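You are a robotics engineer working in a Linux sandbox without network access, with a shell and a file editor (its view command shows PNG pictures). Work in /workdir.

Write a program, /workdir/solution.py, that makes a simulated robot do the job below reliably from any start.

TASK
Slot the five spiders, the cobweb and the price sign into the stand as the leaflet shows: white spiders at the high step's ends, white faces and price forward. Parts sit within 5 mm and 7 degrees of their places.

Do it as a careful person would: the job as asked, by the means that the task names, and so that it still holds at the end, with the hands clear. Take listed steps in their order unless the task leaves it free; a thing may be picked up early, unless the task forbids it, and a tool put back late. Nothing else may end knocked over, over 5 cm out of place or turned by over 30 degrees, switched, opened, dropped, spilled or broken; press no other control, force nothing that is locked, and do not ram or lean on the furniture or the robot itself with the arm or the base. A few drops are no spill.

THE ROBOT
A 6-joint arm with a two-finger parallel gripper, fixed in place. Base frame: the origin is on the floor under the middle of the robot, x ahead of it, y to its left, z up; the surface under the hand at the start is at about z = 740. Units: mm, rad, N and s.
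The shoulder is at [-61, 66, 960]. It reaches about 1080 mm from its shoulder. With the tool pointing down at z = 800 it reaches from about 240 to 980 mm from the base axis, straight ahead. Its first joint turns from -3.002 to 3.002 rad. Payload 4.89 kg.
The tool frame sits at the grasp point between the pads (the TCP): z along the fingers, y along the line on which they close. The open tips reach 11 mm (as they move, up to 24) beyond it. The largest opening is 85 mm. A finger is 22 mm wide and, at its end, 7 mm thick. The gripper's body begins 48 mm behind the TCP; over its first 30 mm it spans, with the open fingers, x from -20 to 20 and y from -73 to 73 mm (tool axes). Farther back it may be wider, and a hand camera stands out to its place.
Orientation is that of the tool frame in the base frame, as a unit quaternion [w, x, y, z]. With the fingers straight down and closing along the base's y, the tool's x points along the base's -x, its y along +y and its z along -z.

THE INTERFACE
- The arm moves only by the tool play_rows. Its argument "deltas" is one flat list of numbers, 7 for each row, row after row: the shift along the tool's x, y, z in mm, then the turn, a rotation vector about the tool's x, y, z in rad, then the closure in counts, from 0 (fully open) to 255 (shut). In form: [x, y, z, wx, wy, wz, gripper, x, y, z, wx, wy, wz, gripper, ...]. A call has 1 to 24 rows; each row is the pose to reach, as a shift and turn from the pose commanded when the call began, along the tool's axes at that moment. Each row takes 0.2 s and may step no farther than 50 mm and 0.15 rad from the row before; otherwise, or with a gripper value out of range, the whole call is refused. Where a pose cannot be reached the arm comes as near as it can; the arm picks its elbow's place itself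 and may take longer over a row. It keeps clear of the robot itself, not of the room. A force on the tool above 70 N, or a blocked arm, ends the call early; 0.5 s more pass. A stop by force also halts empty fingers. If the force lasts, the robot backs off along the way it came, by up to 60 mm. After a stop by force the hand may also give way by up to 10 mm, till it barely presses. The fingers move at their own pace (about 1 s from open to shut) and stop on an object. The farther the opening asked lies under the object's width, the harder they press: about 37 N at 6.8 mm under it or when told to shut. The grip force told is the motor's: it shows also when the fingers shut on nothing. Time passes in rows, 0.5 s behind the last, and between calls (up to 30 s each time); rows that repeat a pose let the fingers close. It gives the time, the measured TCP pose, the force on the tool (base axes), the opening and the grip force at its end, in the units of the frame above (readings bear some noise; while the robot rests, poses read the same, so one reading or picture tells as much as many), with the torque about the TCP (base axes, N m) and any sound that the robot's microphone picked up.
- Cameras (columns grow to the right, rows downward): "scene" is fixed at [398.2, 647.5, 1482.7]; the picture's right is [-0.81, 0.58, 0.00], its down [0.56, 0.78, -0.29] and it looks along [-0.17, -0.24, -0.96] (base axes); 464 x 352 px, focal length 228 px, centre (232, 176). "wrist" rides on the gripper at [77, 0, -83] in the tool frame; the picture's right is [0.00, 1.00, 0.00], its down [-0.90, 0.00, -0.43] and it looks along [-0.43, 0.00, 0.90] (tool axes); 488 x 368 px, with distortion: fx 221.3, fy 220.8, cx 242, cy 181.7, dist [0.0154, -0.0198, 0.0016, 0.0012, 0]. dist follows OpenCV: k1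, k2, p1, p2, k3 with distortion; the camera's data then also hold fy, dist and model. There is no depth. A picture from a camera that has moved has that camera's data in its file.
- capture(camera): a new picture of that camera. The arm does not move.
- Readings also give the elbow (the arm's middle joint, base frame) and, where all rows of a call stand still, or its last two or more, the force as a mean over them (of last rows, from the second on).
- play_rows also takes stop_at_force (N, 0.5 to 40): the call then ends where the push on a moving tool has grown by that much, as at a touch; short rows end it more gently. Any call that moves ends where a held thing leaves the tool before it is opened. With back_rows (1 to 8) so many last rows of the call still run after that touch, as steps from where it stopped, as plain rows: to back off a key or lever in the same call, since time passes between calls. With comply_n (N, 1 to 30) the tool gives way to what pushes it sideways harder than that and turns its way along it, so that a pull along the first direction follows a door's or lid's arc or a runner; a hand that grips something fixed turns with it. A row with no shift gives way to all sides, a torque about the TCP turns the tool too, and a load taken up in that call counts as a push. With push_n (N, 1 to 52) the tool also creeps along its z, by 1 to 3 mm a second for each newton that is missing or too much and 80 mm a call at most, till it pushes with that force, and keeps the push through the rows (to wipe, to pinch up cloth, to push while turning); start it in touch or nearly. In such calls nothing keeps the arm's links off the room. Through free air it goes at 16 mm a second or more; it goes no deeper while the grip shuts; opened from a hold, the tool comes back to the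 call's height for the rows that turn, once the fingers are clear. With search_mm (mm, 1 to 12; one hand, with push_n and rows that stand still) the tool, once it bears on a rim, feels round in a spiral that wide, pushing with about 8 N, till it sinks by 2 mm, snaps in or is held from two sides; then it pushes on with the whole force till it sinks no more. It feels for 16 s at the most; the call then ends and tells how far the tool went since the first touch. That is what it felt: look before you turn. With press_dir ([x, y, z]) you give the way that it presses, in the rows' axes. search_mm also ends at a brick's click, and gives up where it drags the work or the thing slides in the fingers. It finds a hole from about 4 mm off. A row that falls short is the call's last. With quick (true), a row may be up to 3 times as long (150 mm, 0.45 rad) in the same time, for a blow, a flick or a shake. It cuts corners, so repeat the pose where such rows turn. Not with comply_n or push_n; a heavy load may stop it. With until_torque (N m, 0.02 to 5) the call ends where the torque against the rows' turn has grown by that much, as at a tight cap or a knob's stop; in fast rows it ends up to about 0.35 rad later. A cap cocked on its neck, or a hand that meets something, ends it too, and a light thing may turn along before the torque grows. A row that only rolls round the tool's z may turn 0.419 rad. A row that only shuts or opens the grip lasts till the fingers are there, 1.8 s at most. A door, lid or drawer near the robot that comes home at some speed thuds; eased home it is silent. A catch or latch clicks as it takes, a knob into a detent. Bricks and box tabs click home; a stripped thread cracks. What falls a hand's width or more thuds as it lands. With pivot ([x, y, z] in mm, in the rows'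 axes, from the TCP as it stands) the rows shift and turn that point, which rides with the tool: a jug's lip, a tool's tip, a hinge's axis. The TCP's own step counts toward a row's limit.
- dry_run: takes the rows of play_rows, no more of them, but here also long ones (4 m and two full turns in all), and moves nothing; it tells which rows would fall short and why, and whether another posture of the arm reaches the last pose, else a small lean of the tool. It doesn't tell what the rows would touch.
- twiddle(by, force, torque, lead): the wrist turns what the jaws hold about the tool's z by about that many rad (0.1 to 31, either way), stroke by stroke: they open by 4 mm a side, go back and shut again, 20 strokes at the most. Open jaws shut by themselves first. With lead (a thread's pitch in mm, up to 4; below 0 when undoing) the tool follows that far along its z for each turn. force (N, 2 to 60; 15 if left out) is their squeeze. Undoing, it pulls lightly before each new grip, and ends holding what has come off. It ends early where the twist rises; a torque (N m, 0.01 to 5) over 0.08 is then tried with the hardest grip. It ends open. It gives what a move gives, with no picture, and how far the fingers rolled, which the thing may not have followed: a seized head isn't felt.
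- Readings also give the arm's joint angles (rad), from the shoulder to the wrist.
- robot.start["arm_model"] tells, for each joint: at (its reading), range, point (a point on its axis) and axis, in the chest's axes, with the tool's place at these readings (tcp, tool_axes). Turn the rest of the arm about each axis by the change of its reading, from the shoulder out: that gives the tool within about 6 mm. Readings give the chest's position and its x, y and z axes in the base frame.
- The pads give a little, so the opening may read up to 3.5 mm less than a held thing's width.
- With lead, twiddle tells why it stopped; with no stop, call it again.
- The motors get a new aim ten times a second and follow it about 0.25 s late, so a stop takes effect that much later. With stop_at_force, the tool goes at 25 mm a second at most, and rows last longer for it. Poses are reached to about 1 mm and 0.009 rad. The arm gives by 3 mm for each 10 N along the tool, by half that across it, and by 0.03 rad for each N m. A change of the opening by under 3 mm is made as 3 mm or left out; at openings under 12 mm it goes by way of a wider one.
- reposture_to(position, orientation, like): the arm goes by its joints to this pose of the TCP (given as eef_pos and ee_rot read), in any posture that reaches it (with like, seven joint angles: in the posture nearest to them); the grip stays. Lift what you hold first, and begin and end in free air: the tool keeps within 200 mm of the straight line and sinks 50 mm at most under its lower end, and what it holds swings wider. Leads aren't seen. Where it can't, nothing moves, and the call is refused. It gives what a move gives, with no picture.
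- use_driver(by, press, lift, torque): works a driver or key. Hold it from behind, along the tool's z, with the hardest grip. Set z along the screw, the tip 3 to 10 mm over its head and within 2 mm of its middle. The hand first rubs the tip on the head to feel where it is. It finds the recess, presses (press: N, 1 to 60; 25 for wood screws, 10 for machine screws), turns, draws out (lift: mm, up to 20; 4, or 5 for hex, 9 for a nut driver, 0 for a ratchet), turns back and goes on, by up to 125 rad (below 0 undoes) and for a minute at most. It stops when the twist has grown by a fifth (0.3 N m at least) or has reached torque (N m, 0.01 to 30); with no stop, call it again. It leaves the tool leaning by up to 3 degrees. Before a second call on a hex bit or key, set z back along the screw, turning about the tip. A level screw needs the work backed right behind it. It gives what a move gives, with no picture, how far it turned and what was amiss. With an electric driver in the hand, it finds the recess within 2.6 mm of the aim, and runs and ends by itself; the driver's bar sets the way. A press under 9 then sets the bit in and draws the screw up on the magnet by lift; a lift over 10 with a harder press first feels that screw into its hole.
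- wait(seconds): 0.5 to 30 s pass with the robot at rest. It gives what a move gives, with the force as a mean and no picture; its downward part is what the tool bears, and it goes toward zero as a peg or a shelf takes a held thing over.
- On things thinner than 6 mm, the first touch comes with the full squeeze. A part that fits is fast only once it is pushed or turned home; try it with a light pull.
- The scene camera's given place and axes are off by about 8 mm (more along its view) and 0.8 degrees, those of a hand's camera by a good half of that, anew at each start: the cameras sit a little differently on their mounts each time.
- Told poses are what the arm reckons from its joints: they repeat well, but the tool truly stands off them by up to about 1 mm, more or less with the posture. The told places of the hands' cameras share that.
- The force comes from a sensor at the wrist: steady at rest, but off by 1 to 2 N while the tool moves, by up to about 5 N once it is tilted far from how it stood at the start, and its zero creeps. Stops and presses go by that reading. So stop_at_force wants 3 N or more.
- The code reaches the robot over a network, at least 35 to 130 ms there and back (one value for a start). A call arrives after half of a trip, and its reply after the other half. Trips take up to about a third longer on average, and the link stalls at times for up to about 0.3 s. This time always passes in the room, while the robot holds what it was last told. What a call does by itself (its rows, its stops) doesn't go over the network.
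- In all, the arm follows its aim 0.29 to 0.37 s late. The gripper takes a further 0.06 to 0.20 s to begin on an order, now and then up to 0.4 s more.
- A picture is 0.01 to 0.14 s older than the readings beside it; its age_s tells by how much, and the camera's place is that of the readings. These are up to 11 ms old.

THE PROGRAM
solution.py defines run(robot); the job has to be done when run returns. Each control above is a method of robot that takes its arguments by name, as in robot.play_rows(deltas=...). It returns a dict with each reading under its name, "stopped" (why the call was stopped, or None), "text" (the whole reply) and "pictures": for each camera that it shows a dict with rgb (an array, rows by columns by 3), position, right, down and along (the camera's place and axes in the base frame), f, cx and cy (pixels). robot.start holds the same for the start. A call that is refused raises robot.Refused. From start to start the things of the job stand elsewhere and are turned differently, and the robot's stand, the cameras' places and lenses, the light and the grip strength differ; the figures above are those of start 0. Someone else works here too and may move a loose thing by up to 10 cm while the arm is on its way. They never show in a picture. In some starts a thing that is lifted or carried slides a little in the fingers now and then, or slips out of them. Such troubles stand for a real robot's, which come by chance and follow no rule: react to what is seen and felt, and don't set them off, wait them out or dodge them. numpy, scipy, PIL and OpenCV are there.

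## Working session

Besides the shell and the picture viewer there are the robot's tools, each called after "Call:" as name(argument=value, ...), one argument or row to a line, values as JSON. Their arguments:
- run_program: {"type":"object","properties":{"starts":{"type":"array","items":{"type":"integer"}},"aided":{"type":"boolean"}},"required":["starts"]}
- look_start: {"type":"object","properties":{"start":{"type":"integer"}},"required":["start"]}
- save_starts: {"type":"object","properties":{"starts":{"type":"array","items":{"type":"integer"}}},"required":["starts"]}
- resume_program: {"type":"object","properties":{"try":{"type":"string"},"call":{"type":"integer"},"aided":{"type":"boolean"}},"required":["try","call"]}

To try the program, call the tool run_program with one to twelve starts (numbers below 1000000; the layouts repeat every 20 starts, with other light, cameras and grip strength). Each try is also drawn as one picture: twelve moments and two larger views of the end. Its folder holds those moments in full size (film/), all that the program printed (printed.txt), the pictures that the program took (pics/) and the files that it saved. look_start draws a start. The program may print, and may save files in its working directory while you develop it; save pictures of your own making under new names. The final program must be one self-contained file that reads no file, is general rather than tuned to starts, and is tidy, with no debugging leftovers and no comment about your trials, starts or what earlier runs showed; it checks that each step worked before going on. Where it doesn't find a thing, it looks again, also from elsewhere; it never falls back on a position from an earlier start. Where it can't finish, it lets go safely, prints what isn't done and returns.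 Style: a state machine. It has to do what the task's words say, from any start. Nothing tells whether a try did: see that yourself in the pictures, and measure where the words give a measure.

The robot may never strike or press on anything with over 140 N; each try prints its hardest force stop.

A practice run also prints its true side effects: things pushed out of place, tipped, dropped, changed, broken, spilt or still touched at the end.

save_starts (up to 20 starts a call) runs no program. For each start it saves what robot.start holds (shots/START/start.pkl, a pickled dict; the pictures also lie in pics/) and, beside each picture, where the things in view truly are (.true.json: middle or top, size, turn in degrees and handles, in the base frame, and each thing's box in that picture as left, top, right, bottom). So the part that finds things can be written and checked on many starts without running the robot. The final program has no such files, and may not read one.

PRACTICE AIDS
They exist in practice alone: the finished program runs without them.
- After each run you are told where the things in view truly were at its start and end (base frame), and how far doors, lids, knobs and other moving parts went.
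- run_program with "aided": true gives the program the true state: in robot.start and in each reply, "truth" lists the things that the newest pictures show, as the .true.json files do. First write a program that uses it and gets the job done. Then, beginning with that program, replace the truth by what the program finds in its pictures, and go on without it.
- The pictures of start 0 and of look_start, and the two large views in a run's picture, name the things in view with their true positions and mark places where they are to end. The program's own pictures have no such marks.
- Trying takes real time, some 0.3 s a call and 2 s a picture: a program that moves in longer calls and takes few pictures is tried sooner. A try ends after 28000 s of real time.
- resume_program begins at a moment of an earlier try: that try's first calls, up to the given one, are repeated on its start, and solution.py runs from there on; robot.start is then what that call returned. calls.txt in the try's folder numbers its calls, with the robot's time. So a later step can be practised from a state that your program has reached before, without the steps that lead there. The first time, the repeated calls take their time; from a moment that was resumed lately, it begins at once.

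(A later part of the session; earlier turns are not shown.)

```bash
cd /workdir/dev; cat e_parts.py; cat t_band3.py t_band2.py; ps aux | grep t_band | head
```

```text
# ---------------------------------------------------------------- finding the cut-outs

LIKE_ENOUGH = {"cobweb": 0.45, "brown spider": 0.55, "white spider": 0.55, "price sign": 0.7}
SURE = {"cobweb": 0.42, "brown spider": 0.6, "white spider": 0.6, "price sign": 0.8}
FOUND = 0.7             # for one that fell, seen from several sides


def face_layer(view, kind):
    """The picture as one number that is high on this kind's face."""
    red, _, blue = np.moveaxis(view.rgb, -1, 0)
    return blue if kind == "white spider" else red - blue


def likeness(values, cover):
    values, cover = values - values.mean(), cover - cover.mean()
    return values @ cover / (np.linalg.norm(cover) * np.sqrt(values @ values + 9 * len(values)))


def face_value(view, layer, kind, pose):
    """A layer's usual value on the face of a cut-out at pose."""
    points, cover = SHAPES[kind].template(2, 2, 1.5)
    return np.median(view.sample(layer, apply(pose, points[cover > 0.85 * cover.max()])))


def telling_layer(view, kind, pose):
    """The mix of a picture's colours that best tells the face at pose from what is round it."""
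    tints = view.red / 0.12, view.blue / 0.15, np.log(view.light) / 0.7
    unlike = sum((tint - face_value(view, tint, kind, pose)) ** 2 for tint in tints)
    layers = np.array([100 / (1 + unlike), *np.moveaxis(view.rgb, -1, 0)], np.float32)
    points, cover = SHAPES[kind].template(2, 2, 1.5)
    values = np.array([view.sample(layer, apply(pose, points)) for layer in layers])
    spread = np.cov(values, cover)
    mix = np.linalg.solve(spread[:4, :4] + 20 * np.eye(4), spread[:4, 4])
    return np.tensordot(mix / (np.linalg.norm(mix) + 1e-9), layers, 1)


def right_colour(view, kind, pose):
    red, blue = (face_value(view, layer, kind, pose) for layer in (view.red, view.blue))
    return {"cobweb": blue < -0.08 and red < 0.45, "white spider": abs(blue) < 0.3 and red < 0.15,
            "brown spider": blue < -0.3 and 0.15 < red < 0.6, "price sign": blue < -0.5 and red < 0.3}[kind]


def agreement(sights, kind, pose, blur):
    """How well a cut-out at pose fits these sights, each a view and a layer of its picture."""
    points, cover = SHAPES[kind].template(2, 2, blur, 12 if pose[2, 2] > 0.97 else -6)     # rails hide the tab
    points = apply(pose, points)
    eyes = np.array([view.pose[:3, 3] for view, _ in sights]) - points.mean(0)
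    facing = np.maximum(-eyes @ pose[:3, 1] / np.linalg.norm(eyes, axis=1), 0.2)
    return np.average([likeness(view.sample(layer, points), cover) for view, layer in sights], weights=facing)


def fit_part(sights, kind, pose, free, level=0.0):
    """Shifts and turns a cut-out, about these of its six axes at a level, till it fits the sights."""
    scale, pivot = np.array([1, 1, 1, 0.015, 0.015, 0.015]), shift(z=level)
    for blur in (3.0, 1.5):
        soft = [(view, cv2.GaussianBlur(layer, (0, 0), blur / 3)) for view, layer in sights]

        def moved(values):
            six = np.zeros(6)
            six[list(free)] = values
            return pose @ pivot @ shift(*six[:3]) @ turn((six * scale)[3:]) @ inv(pivot)

        def cost(values):
            return 2e-4 * values @ values - agreement(soft, kind, moved(values), blur)

        simplex = np.vstack([np.zeros(len(free)), np.eye(len(free)) * blur / 2])
        best = minimize(cost, simplex[0], method="Nelder-Mead",
                        options={"initial_simplex": simplex, "xatol": 0.03, "fatol": 1e-3})
        pose = moved(best.x)
    return pose, -best.fun


def refit_part(views, kind, pose, free, level=0.0):
    """Fits a cut-out that is already near pose by the colour that its face has there."""
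    for _ in range(2):
        pose, score = fit_part([(view, telling_layer(view, kind, pose)) for view in views], kind, pose, free, level)
    return pose, score


def rail_yaw(view, pose):
    """Which way the empty rails run, round a cut-out that stands alone on its board."""
    x, y = np.meshgrid(np.arange(-34, 35, 2.0), np.arange(-40, 140, 0.4))
    grid, layer = np.stack([x, y, 0 * x + RAIL_DEPTH], -1), np.log(view.rgb[..., 2])
    yaws = yaw_of(pose) + rad(np.arange(-4, 4, 0.1))
    edges = [np.diff(view.sample(layer, apply(upright(*pose[:3, 3], yaw), grid)), axis=0) for yaw in yaws]
    sharpness = (np.clip(edges, -0.15, 0.15).mean(2) ** 2).sum(1)
    return yaws[uniform_filter1d(sharpness, 5).argmax()]


def scan_parts(view, kind, middle, reach, lean=0.0, cell=2.5):
    """Slides a cut-out on its foot, leant back by so much, over a square round middle.

    Gives the best poses.
    """
    points, cover = SHAPES[kind].template(5, 5 if kind == "cobweb" else 7, 3.0)
    leant = turn(X * -lean)
    points = apply(leant, points)
    cover = (cover - cover.mean()) / np.linalg.norm(cover - cover.mean())
    count, border = 2 * int(reach / cell), int(np.hypot(*points.T[:2]).max() / cell) + 2
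    line = (np.arange(count + 2 * border) - count / 2 - border) * cell
    ground = np.stack([*np.meshgrid(line, line, indexing="ij"), np.zeros((len(line),) * 2)], -1) + middle
    layer = cv2.GaussianBlur(face_layer(view, kind), (0, 0), 0.8)
    levels = {z: view.sample(layer, ground + Z * z) for z in set(points[:, 2])}
    squares = {z: level * level for z, level in levels.items()}
    ground = ground[border:-border, border:-border]
    to_eye = view.pose[:3, 3] - ground
    best, best_yaw = np.zeros((2, count, count))
    for yaw in rad(np.arange(0, 360, 4)):
        facing = -to_eye @ (turn(Z * yaw) @ leant)[:3, 1] > (0.7 if lean else 0.15) * to_eye[..., 2]
        if facing.mean() < 0.05:
            continue
        total, square, match = np.zeros((3, count, count), np.float32)
        steps = np.round(apply(turn(Z * yaw), points)[:, :2] / cell).astype(int) + border
        for (i, j), z, weight in zip(steps, points[:, 2], cover):
            window = np.s_[i:i + count, j:j + count]
            total += levels[z][window]
            square += squares[z][window]
            match += weight * levels[z][window]
        score = facing * match / np.sqrt(np.abs(square - total ** 2 / len(cover)) + 25 * len(cover))
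        best_yaw[score > best] = yaw
        best = np.maximum(best, score)
    peaks = np.argwhere((best == cv2.dilate(best, np.ones((11, 11)))) & (best > 0.25))
    peaks = sorted(map(tuple, peaks), key=lambda peak: -best[peak])[:8]
    return [upright(*ground[peak], best_yaw[peak]) @ leant for peak in peaks]


def find_parts(view, middle, reach, kinds):
    """The standing cut-outs that a picture shows round middle: score, kind and pose of each."""
    found = []
    for kind in kinds:
        for guess in scan_parts(view, kind, middle, reach):
            pose, score = fit_part([(view, face_layer(view, kind))], kind, guess, (0, 1, 5))
            if score > LIKE_ENOUGH[kind] and right_colour(view, kind, pose):
                found.append((score, kind, pose))
    return found


def scan_fallen(view, layer, shape, middle, reach, cell=3.0):
    """Slides a cut-out, turned and tilted every way, over a square round middle.

    Gives the best poses of its middle, with the face that shows as its front.
    """
    line = np.arange(-reach - 90, reach + 90, cell)
    x, y = np.meshgrid(line, line)
    image = view.sample(layer, np.stack([x, y, 0 * x], -1) + middle)
    image += 6 * (-1) ** np.indices(image.shape).sum(0)     # keeps plain ground from matching
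    mask = cv2.GaussianBlur(np.float32(shape.mask), (0, 0), 1.5 * shape.GRAIN)
    centre = np.array([-shape.LEFT, shape.height / 2 - shape.BOTTOM]) * shape.GRAIN
    ray = (middle - view.pose[:3, 3]) / (middle - view.pose[:3, 3])[2]
    found = []
    spins = np.linspace(0, 2 * np.pi / len(shape.alike), max(6, 30 // len(shape.alike)), endpoint=False)
    for tilt, count, base in ((0, 1, 0), (0, 1, 20), (0, 1, 64), (12, 6, 5), (27, 8, 5), (45, 10, 10), (62, 12, 10)):
        above = view.pose[2, 3] - middle[2]
        scale = above / (above - base - np.sin(rad(tilt)) * shape.height / 2) / cell
        for toward, spin in product(np.arange(count) * 2 * np.pi / count, spins):
            lie = turn(turn(Z * toward)[:3, 0] * rad(tilt)) @ turn(Z * spin) @ turn(X * -np.pi / 2)
            flat = (lie[:2, [0, 2]] - np.outer(ray[:2], lie[2, [0, 2]])) * scale
            half = np.int32(np.abs((shape.outline - [0, shape.height / 2]) @ flat.T).max(0) + 3)
            warp = np.column_stack([flat / shape.GRAIN, half - flat @ centre / shape.GRAIN])
            scores = cv2.matchTemplate(image, cv2.warpAffine(mask, warp, 2 * half + 1), cv2.TM_CCOEFF_NORMED)
            _, score, _, corner = cv2.minMaxLoc(scores)
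            if abs(np.linalg.det(flat / scale)) > 0.4:
                found.append((score, shift(*middle + np.r_[line[corner + half], 0]) @ lie))
    poses = []
    for _, pose in sorted(found, key=lambda entry: -entry[0])[:150]:
        if all(np.abs(pose - other)[:3].dot([1, 1, 1, 0.03]).max() > 0.9 for other in poses):
            poses.append(pose)
    return poses[:12]


def lying_guesses(views, kind, middle, reach):
    """Score, sights and pose of each way that a cut-out may lie round middle."""
    shape = SHAPES[kind]
    brush = np.ones((shape.stroke + 1,) * 2)
    for face in ("brown spider", "white spider"):       # by its tint, and by its brightness
        layers = [cv2.morphologyEx(face_layer(view, face), cv2.MORPH_TOPHAT, brush) for view in views]
        sights = [(view, cv2.GaussianBlur(layer, (0, 0), 1.0)) for view, layer in zip(views, layers)]
        for view, layer in sights:
            for pose in scan_fallen(view, layer, shape, middle, reach):
                ray = (pose - view.pose)[:3, 3] / (pose - view.pose)[2, 3]
                poses = [shift(*ray * height) @ pose @ shift(z=-shape.height / 2) for height in range(0, 115, 6)]
                scores = [agreement(sights, kind, pose, 3.0) for pose in poses]
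                yield max(scores), sights, poses[np.argmax(scores)]


def leaning_guesses(views, kind, middle, reach):
    """Score, sights and pose of each way that a cut-out may lean steeply round middle."""
    sights = [(view, cv2.GaussianBlur(face_layer(view, kind), (0, 0), 1.0)) for view in views]
    for view, lean in product(views, rad(np.arange(8, 57, 4))):
        for pose in scan_parts(view, kind, middle + Z * RAIL_FLOOR, reach / 2, lean)[:3]:
            yield agreement(sights, kind, pose, 3.0), sights, pose


def find_fallen(views, kind, middle, reach, others):
    """Score and pose of a cut-out lying or leaning round middle, other than those at known poses."""
    shape, best = SHAPES[kind], (0.0, None)
    hub = shift(z=shape.hub)
    for guesses in (lying_guesses, leaning_guesses):
        fresh = [guess for guess in guesses(views, kind, middle, reach)
                 if all(np.linalg.norm(((guess[2] - other) @ hub)[:3, 3]) > 15 for other in others)]
        for first, sights, pose in sorted(fresh, key=lambda guess: -guess[0])[:8]:
            pose, _ = fit_part(sights, kind, pose, range(6), shape.hub)
            sights = [(view, telling_layer(view, kind, pose)) for view in views]
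            pose = max((pose @ alike for alike in shape.alike), key=lambda pose: agreement(sights, kind, pose, 3.0))
            pose, score = refit_part(views, kind, pose, range(6), shape.hub)
            trace('    cand', round(first, 2), round(score, 2), (pose @ hub)[:3, 3], np.degrees(np.arccos(-pose[2, 1])).round())  #D
            if score > best[0] and all(np.linalg.norm(((pose - other) @ hub)[:3, 3]) > 15 for other in others):
                best = score, pose
            if best[0] > 0.8:
                return best
    return best


def measure_held(view, shape, pose):
    """How far a held cut-out, seen edge-on over purple, lies off a pose, along its x.

    It shows as a dark band, and the band's end tells. None if that is unclear.
    """
    eye = apply(inv(pose), view.pose[:3, 3])
    side = -np.sign((pose[:3, 0] @ view.pose[:3, 1]))       # the picture's top is at this side

    def bearings(points):
        return np.arctan2(side * (points[:, 0] - eye[0]), eye[2] - points[:, 2])

    rim = shape.rim(0.25)
    end = rim[bearings(rim).argmax()]
    distance = np.hypot(*(end - eye)[::2])
    angles = bearings(rim).max() + np.arange(-22, 22, 0.2) / distance
    ys = np.arange(-10, 10.1, 0.2)
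    fan = np.column_stack([eye[0] + side * distance * np.sin(angles), 0 * angles,
                           eye[2] - distance * np.cos(angles)])
    points = apply(pose, fan[:, None] + ys[:, None] * Y)
    blue, purple = view.sample(view.rgb[..., 2], points), view.sample(view.purple, points)
    dark = np.clip(1 - blue / np.maximum(grey_closing(blue, (1, 45), mode="nearest"), 1), 0, 1)
    column = len(ys) // 2
    along = dark[:, column - 4:column + 5].mean(1)
    last = np.cumsum(along - 0.3).argmax()
    if not 30 <= last < len(along) - 20:
        return None
    core = blue[last - 15:last + 15, column - 4:column + 5].mean(1)
    inside, outside = core[:5].mean(), core[-5:].mean()
    if inside > 0.6 * outside or purple[last + 14, column] < 0.5:
        return None
    angle = np.interp(last - 15.5 + ((outside - core) / (outside - inside)).sum(), range(len(angles)), angles)
    return side * (side * (eye[0] - rim[:, 0]) + np.tan(angle) * (eye[2] - rim[:, 2])).min()


exec(open('t_band2.py').read().split("if __name__=='__main__':\n  ev")[0])
def show(R):
    print([(d[0],d[5],round(r,1)) for d,r in zip(D,R[:,0]) if abs(r)>2][:10]); print(' none:',[(d[0][4:],d[5]) for d,r in zip(D,R[:,0]) if np.isnan(r) and not (d[8]==1 and abs(d[4][2,3])>0 and abs(apply(inv(d[4]),V[D.index(d) if False else 0].pose[:3,3])[0])<0) and d[8]!=1][:10])
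show(ev('now',src))
s=src.replace('np.arange(-22, 22, 0.2)','np.arange(-34, 34, 0.2)').replace("last = np.cumsum(along - 0.3).argmax()","last = np.flatnonzero(np.r_[True, uniform_filter1d(along, 11) > 0.3])[-1]")
R=ev('wide',s); show(R); print([(d[5],round(r,1)) for d,r in zip(D,R[:,0]) if abs(d[5])>6 and not np.isnan(r)])
exec(open('t_band.py').read().split("if __name__")[0])
import inspect
src=open('e_parts.py').read(); src=src[src.index('def measure_held'):]
D=[d for d in dataset() if d[7]<101 or d[3]=='cobweb']
V=[View(d[1],d[2]) for d in D]
def ev(name,s):
    g=dict(globals()); exec(s,g); f=g['measure_held']; R=[]
    for d,v in zip(D,V):
        a=f(v,SHAPES[d[3]],d[4]); R.append((np.nan if a is None else a-d[5],abs(apply(inv(d[4]),v.pose[:3,3])[1])))
    R=np.array(R); K=np.array([d[3] for d in D]); ok=~np.isnan(R[:,0]); big=R[:,1]>4
    print(name,'n',ok.sum(),' '.join('%s %.2f/%.2f'%(k[:3],np.sqrt(np.mean(R[ok&~big&(K==k),0]**2)),np.sqrt(np.mean(R[ok&big&(K==k),0]**2))) for k in SHAPES),'>1.5:',(np.abs(R[ok,0])>1.5).sum(),'max %.1f'%np.abs(R[ok,0]).max())
    return R
if __name__=='__main__':
  ev('old',src)
  old="column = uniform_filter1d(dark[:90].mean(0), 15).argmax()"
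  ev('c0',src.replace(old,"column = 50"))
  for w in (3,6):
    ev('near%d'%w,src.replace(old,"column = 50-%d+uniform_filter1d(dark[80:120].mean(0), 15)[50-%d:51+%d].argmax()"%(w,w,w)))
  ev('outer',src.replace(old,"ends = np.cumsum(uniform_filter1d(dark, 9, axis=1) - 0.3, 0).argmax(0); column = 35 + uniform_filter1d(ends[35:66].astype(float), 7).argmax()"))
agent    11022  0.0  0.0   4320  2696 ?        S    01:35   0:00 grep t_band
```

```bash
cd /workdir/dev; sed -n 1,400p f_job.py
```

```text
# ---------------------------------------------------------------- the job

# The leaflet's steps: which cut-out goes into which slot.
LEAFLET = (("cobweb", 0), ("brown spider", 1), ("white spider", 2), ("white spider", 3),
           ("brown spider", 4), ("brown spider", 5), ("price sign", 6))
CARRY_TIPS = {"cobweb": 98.0, "brown spider": 24.0, "white spider": 24.0, "price sign": 15.0}
ALIKE_BEHIND = ("cobweb", "brown spider")      # these look the same from both sides
LOW_REST = -59.0        # far enough forward on the low step for the hand to clear the high row
CLUTTER = 115.0         # whatever crosses the table keeps this high above it
PATIENCE = 3            # setbacks with one cut-out, before giving up
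SLIDE = 60.0            # how far a cut-out can slide down and still be in the fingers


def grip_at(x, z, side, tilt=0.0):
    """The tool in a cut-out's frame, its tips at x, z. The camera is on side +1 or -1 of x."""
    return shift(x, 0, z) @ attitude(np.pi * (side > 0), -tilt) @ shift(z=-TIPS)


def ways_in(kind, slot):
    """The ways to take a cut-out to a slot: carrying grip, places to set it down, last grip.

    It is carried deep in the fingers. Where the hand would then meet what is already in the
    stand, it is stood on a step and taken anew: from the side in front of the cobweb, higher up
    in the low row.
    """
    x, y, z = SLOTS[slot]
    for side in (1, -1):
        carry = grip_at(0, CARRY_TIPS[kind], side)
        beside, low = (x, y - 12, z), (x, LOW_REST, STEPS[0][2])
        if slot == 1:
            for first, (out, up, tilt) in product(((-side * 95, y - 12, z), low), ((35, 30, 60), (45, 32, 45))):
                yield carry, [first, beside], grip_at(-side * out, up, side, rad(tilt))
        elif z < STEPS[1][2]:
            yield carry, [low], grip_at(-27 * np.sign(x), 47 if kind == "price sign" else 56, side)
        else:
            yield carry, [beside], carry


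def pinches(shape):
    """The ways to take a lying cut-out by its edges, with the lower corner of each finger.

    The tool is tilted from the cut-out's top toward its foot. The camera is on the foot's side,
    or below zero on the top's.
    """
    width, z = shape.waist
    tilts = (45, 37, 53, 30) * (shape is not COBWEB) + (60, -60, 72, -72, 90, -90, 105, -105, 120, -120, -135)
    return [shift(0, 1.5, z) @ attitude(np.sign(tilt) * np.pi / 2, rad(tilt))
            @ shift(11 * np.sign(tilt) * (1 if abs(tilt) < 90 else -1), 0, -tips_at(width)) for tilt in tilts]


class Part:
    def __init__(self, kind, pose, score=1.0):
        self.kind, self.pose, self.score = kind, pose, score
        self.shape = SHAPES[kind]


class Job:
    """A state machine: each state is a method that gives the next state."""

    def __init__(self, robot):
        self.robot, self.arm = robot, Arm(robot)
        self.mount, self.stand, self.table = np.eye(4), None, TABLE
        self.loose = []         # cut-outs seen standing on the table
        self.placed = {}        # slot number: kind
        self.part = self.slot = None
        self.grip = self.carry_grip = self.next_grip = self.last_grip = None
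        self.no_load = None     # what the wrist felt just before it took hold
        self.rests = []         # where the held cut-out is set down on its way to the slot
        self.stage = 0          # which of these is next
        self.rails = []         # where cut-outs stood and none stands now
        self.upset = False      # whether the cut-out has been dropped, or was not as it seemed
        self.fallen = None      # the pose of one that fell, with the face that shows as its front
        self.face_shows = True  # whether that is its true front
        self.tried = []         # the pinches that did not catch it
        self.visits, self.setbacks = {}, 0

    def run(self):
        state = self.find_stand
        state = _T.get('state') or state  #D
        while state:
            try:
                snap(self, state)  #D
                state = state()
            except Dropped as trouble:
                print(f"{state.__name__}: {trouble}")
                trace('DROP', self.part.kind, state.__name__, self.arm.reading['clock'], 'moved', (self.arm.pose @ inv(self.grip) - self.part.pose)[:3, 3])  #D
                state = self.note_drop
            except Trouble as trouble:
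                print(f"{state.__name__}: {trouble}")
                trace('TROUBLE', state.__name__, trouble)  #D
                self.setbacks += 1
                state = self.back_off if self.setbacks <= PATIENCE else self.give_up
        for kind, slot in self.todo():
            print(f"Not done: no {kind} is in slot {slot + 1}.")

    def todo(self):
        return [(kind, slot) for kind, slot in LEAFLET if slot not in self.placed]

    def limit(self, what, most):
        key = what, self.slot
        self.visits[key] = self.visits.get(key, 0) + 1
        if self.visits[key] > most:
            raise Trouble(f"too many tries to {what}")

    # ------------------------------------------------------------ getting about

    def look(self):
        view = View(self.arm.picture(), self.mount)
        keep(self, view)  #D
        return view

    def seat_of(self, slot):
        return self.stand @ shift(*SLOTS[slot] - Z * SLOT_DEPTH)

    def obstacles(self):
        """Points on the stand and on the cut-outs, and points on the leaflet's side of the stand."""
        known, beyond = [np.zeros((1, 3))], np.zeros((1, 3))
        known += [apply(part.pose, part.shape.rim(15)) for part in self.loose]
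        if self.stand is not None:
            known += [apply(self.stand, step_points(0, 25))]
            known += [apply(self.seat_of(slot), SHAPES[kind].rim(15)) for slot, kind in self.placed.items()]
            outward = upright(*self.stand[:3, 3], polar(self.stand[:3, 3])[1])
            depth = max(260, 160 + apply(inv(outward) @ self.stand, step_points(0, 2))[:, 0].max())
            sheet = [[depth - 0.4 * abs(y) - 0.36 * (270 - z), y, z]
                     for y in range(-240, 241, 30) for z in range(120, 271, 30)]
            roof = list(product(depth + np.arange(0, 301, 50), range(-350, 351, 50), [270]))
            beyond = apply(outward, sheet + roof)
        return np.vstack(known), beyond

    def boxes(self):
        """Boxes round the hand and what it holds, with room for that to slide."""
        hand = HAND if self.fallen is None else WIDE_HAND
        if not self.arm.holding:
            return hand
        rim = apply(inv(self.grip), np.vstack([self.part.shape.rim(15), [[0, 0, -SLIDE * 0.7]]]))
        return np.vstack([hand, np.r_[(rim.max(0) + rim.min(0)) / 2, np.ptp(rim, axis=0) / 2]])

    def route(self, goal):
        """A way up, over and down to goal that is clear and in reach; None if there is none."""
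        if not ARM_FOLDED - 15 < np.hypot(*stretch(goal)) < ARM_LENGTH + 8:
            return None
        known, beyond = self.obstacles()
        if self.fallen is not None and not self.arm.holding:
            known = np.vstack([known, apply(self.fallen, self.part.shape.rim(15))])
        boxes, start = self.boxes(), self.arm.pose
        step = 12 if self.arm.holding else 40

        def cleared(pose):
            pose = shift(z=max(0, TABLE + CLUTTER - lowest(pose, boxes))) @ pose
            while clearance(pose, boxes, known) < 20:
                pose = shift(z=10) @ pose
            return pose

        first, last = cleared(start), cleared(goal)

        def over(lift, bow, hump, step):
            high, far = shift(z=lift) @ first, shift(z=lift) @ last
            path = line(first, high, step) + line(high, far, max(step, 20), bow, hump) + line(far, last, step)
            return [within_reach(pose) for pose in path]

        swings = []
        for lift, bow, hump in product((0, 50, 110), (0, 70, -70, -150), (0, 40, 90)):
            swing = over(lift, bow, hump, 40)
            if all(clearance(pose, boxes, known) > 15 for pose in swing[::-1]):
                nearness = sum(max(0, 30 - clearance(pose, boxes, beyond)) for pose in swing)
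                swings.append((1.5 * lift + abs(bow) + hump + 3 * nearness, lift, bow, hump))
        for _, *swing in sorted(swings)[:8]:
            path = line(start, first, step) + over(*swing, step) + line(last, goal, step)
            path = [within_reach(pose) for pose in path[:-1]] + [goal]
            if self.arm.can_follow(path):
                return path
        return None

    def travel(self, *goals):
        """Goes to the first of these poses that can be reached. Tells whether there was one."""
        for goal in goals:
            path = self.route(goal)
            if path:
                self.arm.follow(path)
                return True
        trace('  no route', [g[:3, 3] for g in goals])  #D
        return False

    def view_of(self, target, yaw, back, height):
        """Looks at a point from so far back and above. None if the arm cannot get there."""
        eyes = [apply(upright(*target, yaw), [-back * share, 0, height - lower])
                for share, lower in ((1, 0), (0.6, 30), (1.4, 30), (0.2, 60))]
        tools, beyond = [looking(eye, target, yaw) for eye in eyes], self.obstacles()[1]
        return self.look() if self.travel(*(tool for tool in tools if clearance(tool, HAND, beyond) > 12)) else None

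    # ------------------------------------------------------------ states: finding things

    def find_stand(self):
        self.limit("find the stand", 3)
        scene = View(self.robot.capture(camera="scene")["pictures"]["scene"])
        here = polar(self.arm.pose[:3, 3])[1]
        places = [apply(upright(*SHOULDER[:2], TABLE, here + aside), X * 600) for aside in (0, -0.6, 0.6, -1.2, 1.2)]
        hint = spot_stand(scene)
        if hint is not None:
            places.insert(0, hint)
        for place in places:
            view = self.view_of(place, polar(place)[1], 90, 400)
            stand = view and guess_stand(view, self.table)
            if stand is not None:
                self.stand = stand
                return self.carry if self.arm.holding else self.calibrate_camera
        raise Trouble("the stand was not found")

    def calibrate_camera(self):
        ahead, views = polar(self.stand[:3, 3])[1] - 0.25, []
        end = 130 * np.sign(self.stand[:3, 0] @ turn(Z * ahead)[:3, 1])
        for yaw, back, aside, along in ((-2.4, 0, 0, -end), (-0.8, 100, 0, end), (0, 40, 60, 0),
                                        (0.8, 20, -60, -end), (2.4, 100, 0, end)):
            target = apply(self.stand, [along, 0, 70])
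            eyes = [apply(upright(*target, ahead + yaw), [-back - more, aside, 220]) for more in (0, 50, -50, 100)]
            if self.travel(*(looking(eye, target, ahead + yaw) for eye in eyes)):
                views.append(self.look())
        result = views and calibrate(views, self.stand)
        if not result:
            return self.find_stand
        self.mount, self.stand = result
        self.table = self.stand[2, 3]
        return self.survey

    def lacking(self):
        """The kinds of which fewer have been seen than are still to be placed."""
        wanted, seen = [kind for kind, _ in self.todo()], [part.kind for part in self.loose]
        return [kind for kind in SHAPES if seen.count(kind) < wanted.count(kind)]

    def note_parts(self, view, middle):
        """Adds the cut-outs seen round middle. Of two in one place the likelier stays."""
        middle = np.r_[middle[:2], self.table + RAIL_FLOOR]
        kinds = sorted({kind for kind, _ in self.todo()})
        seen = [Part(kind, pose, score) for score, kind, pose in find_parts(view, middle, 190, kinds)]
        parts, self.loose = self.loose + seen, []
        for part in sorted(parts, key=lambda part: -part.score - 0.2 * (part.kind == "white spider")):
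            x, y, _ = np.abs(apply(inv(self.stand), part.pose[:3, 3]))
            apart = all(np.linalg.norm((part.pose - other.pose)[:2, 3]) > 35 for other in self.loose)
            if apart and (x > HALF_LENGTH + 20 or y > 90):
                self.loose.append(part)
        trace('  parts', [(p.kind[:3], p.pose[:2, 3].round(), round(np.degrees(yaw_of(p.pose))), round(p.score, 2)) for p in self.loose])  #D

    def survey(self):
        self.limit("find the cut-outs", 3)
        self.arm.jaws = OPEN
        bearing = polar(self.stand[:3, 3])[1]
        outward = upright(*self.stand[:3, 3], bearing)
        for out, aside in ((-60, -320), (80, 320), (60, -320), (-20, 320), (-100, -200), (100, 450),
                           (-100, -450), (0, 200), (-200, 300), (-200, -300), (200, -300), (200, 300)):
            if not self.lacking():
                break
            place = apply(outward, [out, aside, 0])
            view = self.view_of(apply(outward, [out + 40, aside, 0]), bearing - 0.15, 200, 380)
            if view:
                self.note_parts(view, place)
        return self.search if self.fallen is not None and self.part.kind in self.lacking() else self.choose

    def choose(self):
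        """Picks the leaflet's next step, a cut-out for it and a way to hold that."""
        if not self.todo():
            return self.finish
        if self.slot in self.placed:
            self.upset, self.setbacks = False, 0
        (kind, self.slot), self.fallen = self.todo()[0], None
        parts = [part for part in self.loose if part.kind == kind]
        if not parts:
            return self.survey
        seat = self.seat_of(self.slot)
        around = np.vstack([self.obstacles()[1]] + [apply(part.pose, part.shape.rim(15)) for part in self.loose])

        def cost(option):
            part, (carry, rests, last) = option
            tools = self.stand @ shift(*rests[0]) @ last, seat @ last
            rolls = [wrist_roll(pose) for pose in (part.pose @ carry, seat @ carry, *tools)]
            cramped = max(0, *(330 - polar(apply(tool, -Z * WRIST_BACK))[0] for tool in tools))
            crowded = max(0, *(40 - clearance(tool, HAND, around) for tool in tools))
            camera_out = abs(apply(shift(*SLOTS[self.slot]) @ last, CAMERA[:3, 3])[0]) > 170
            return (np.linalg.norm((part.pose - seat)[:2, 3]) / 300 + abs(rolls[1] - rolls[0]) / 3
                    + 10 * max(0, np.abs(rolls).max() - 2.7) + cramped / 30 + crowded / 10 + camera_out
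                    + (rests[-1][2] - rests[0][2]) / 25 - 2 * part.score)

        for part, (carry, rests, last) in sorted(product(parts, ways_in(kind, self.slot)), key=cost):
            if all(self.route(pose) for pose in (part.pose @ carry, self.stand @ shift(*rests[0]) @ last, seat @ last)):
                self.part, self.rests = part, rests
                self.grip, self.carry_grip, self.last_grip = carry, carry, last
                trace('  chose', kind, part.pose[:2, 3], np.array(rests[0]), apply(last, Z * TIPS), np.degrees(angles_of(last)), 'roll', np.array([wrist_roll(p) for p in (part.pose @ carry, seat @ carry, seat @ last)]))  #D
                return self.sight
        raise Trouble(f"the arm cannot take a {kind} to its slot")

    # ------------------------------------------------------------ states: fetching

    def sight(self):
        """Looks at the cut-out from close by, just before taking it."""
        self.limit("take the cut-out", 6)
        part = self.part
        self.arm.jaws = AJAR
        height = max(125 - CARRY_TIPS[part.kind], 82)
        if not self.travel(*(part.pose @ shift(0, -front, height) @ self.grip for front in (85, 110, 60))):
            raise Trouble(f"the {part.kind} is out of reach")
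        view = self.look()
        pose, score = refit_part([view], part.kind, part.pose, (0, 1, 3, 5))
        trace('  sight', round(score, 2), six(inv(part.pose) @ pose), truth(self, part.kind, pose))  #D
        if score < SURE[part.kind] or not right_colour(view, part.kind, pose):
            return self.doubt
        part.pose = upright(*pose[:3, 3], rail_yaw(view, pose) if part.shape is SIGN else yaw_of(pose))
        return self.grasp

    def take_hold(self, pose):
        """Shuts the fingers on the cut-out standing at pose, and notes how it then lies in them."""
        self.arm.set_jaws(SHUT)
        grip = inv(pose) @ self.arm.pose
        yaw, tilt, _ = angles_of(grip)
        x, _, z = apply(grip, Z * TIPS)
        self.grip = shift(x, 0, z) @ attitude(np.pi * round(yaw / np.pi), tilt) @ shift(z=-TIPS)
        trace('  hold', self.arm.reading['finger_gap'], self.arm.reading['gripper_force'], six(inv(self.grip) @ grip), self.arm.force @ pose[:3, :3])  #D
        return self.arm.holding

    def close_on(self, pose, goal):
        """Slides the fingers over the cut-out at pose and takes hold. Tells whether that worked."""
        blocked = self.arm.move(goal, 4, stop_at=5)
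        self.no_load, self.stage = self.arm.load(), 0
        return not blocked and self.take_hold(pose)

    def grasp(self):
        arm, goal = self.arm, self.part.pose @ self.grip
        above = shift(z=arm.pose[2, 3] - goal[2, 3]) @ goal
        arm.move(above)
        if not self.close_on(self.part.pose, goal):
            trace('  GRASP FAILED', six(inv(goal) @ arm.pose), arm.force)  #D
            arm.set_jaws(AJAR)
            arm.move(above, 10)
            return self.doubt
        self.loose.remove(self.part)
        self.rails.append(self.part.pose)
        return self.draw_out

    def draw_out(self):
        """Lifts the cut-out from its rails. If it binds and the board comes along, turns to free it."""
        self.limit("free the cut-out from its rails", 10)
        arm, low = self.arm, self.arm.pose
        arm.rise(12, 4)
        force, twist = arm.load() - self.no_load
        trace('  pull', round(force, 1), round(twist, 2))  #D
        if force > -2.4:
            return self.carry
        arm.move(low, 3, stop_at=8)
        arm.move(arm.pose @ turn(-Z * 0.014 * np.sign(twist)))
        return self.draw_out

    def carry(self):
        """Takes the cut-out to above the stand and makes sure where the slot is."""
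        self.limit("find the slot", 8)
        x, y, _ = self.rests[self.stage]
        y = min(y, SLOTS[self.slot, 1] - 35)
        heights = (154, 134) if self.slot == 0 else (185, 150)
        if not self.travel(*(self.stand @ shift(x, y, up) @ self.grip for up in heights)):
            raise Trouble("the stand is out of reach")
        view = self.look()
        stand = fit_stand(view, self.stand, self.slot)
        trace('  stand', stand is not None and six(inv(self.stand) @ stand), [k for k, _ in match_slots(view, self.stand, 4)])  #D
        if stand is None:
            return self.find_stand
        self.stand = stand
        self.arm.move(self.rest() @ shift(z=SLIDE + 5) @ self.grip, 12)
        return self.feel

    # ------------------------------------------------------------ states: slotting in

    def rest(self):
        return self.stand @ shift(*self.rests[self.stage])

    def foot(self, place):
        """Where the held cut-out's foot is reckoned to be, seen from a place."""
        return (inv(place) @ self.arm.pose @ inv(self.grip))[:3, 3]

    def hop(self, stage):
        """Takes the cut-out from where it is on the stand to just above another of its rests."""
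        self.stage = stage
        above = self.rest() @ shift(z=6) @ self.grip
        higher = max(0, above[2, 3] - self.arm.pose[2, 3])
        self.arm.rise(higher, 8)
        self.arm.move(shift(z=self.arm.pose[2, 3] - above[2, 3]) @ above, 12)

    def touch_down(self, rest):
        """Lowers the foot onto a place. Gives how much sooner it touched than reckoned."""
        near = rest @ shift(z=min(4, self.foot(rest)[2])) @ self.grip
        path = line(self.arm.pose, near, 2.5) + line(near, rest @ shift(z=-8) @ self.grip, 1.0)
        if not self.arm.follow(path, stop_at=3):
            raise Trouble("nothing was felt where the cut-out was to stand")
        early = self.foot(rest)[2]
        self.grip = shift(z=early) @ self.grip
        return early

    def feel(self, settled=False):
        """Stands the cut-out beside its slot, and finds out how it lies in the fingers."""
        self.limit("set the cut-out down", 16)
        early = self.touch_down(self.rest())
        along = measure_held(self.look(), self.part.shape, self.arm.pose @ inv(self.grip))
        trace('  feel early', early.round(2), 'band', along and round(along, 2), 'tips', apply(self.grip, Z * TIPS), truth(self, self.part.kind, self.arm.pose @ inv(self.grip)))  #D
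        along = along or 0.0
```

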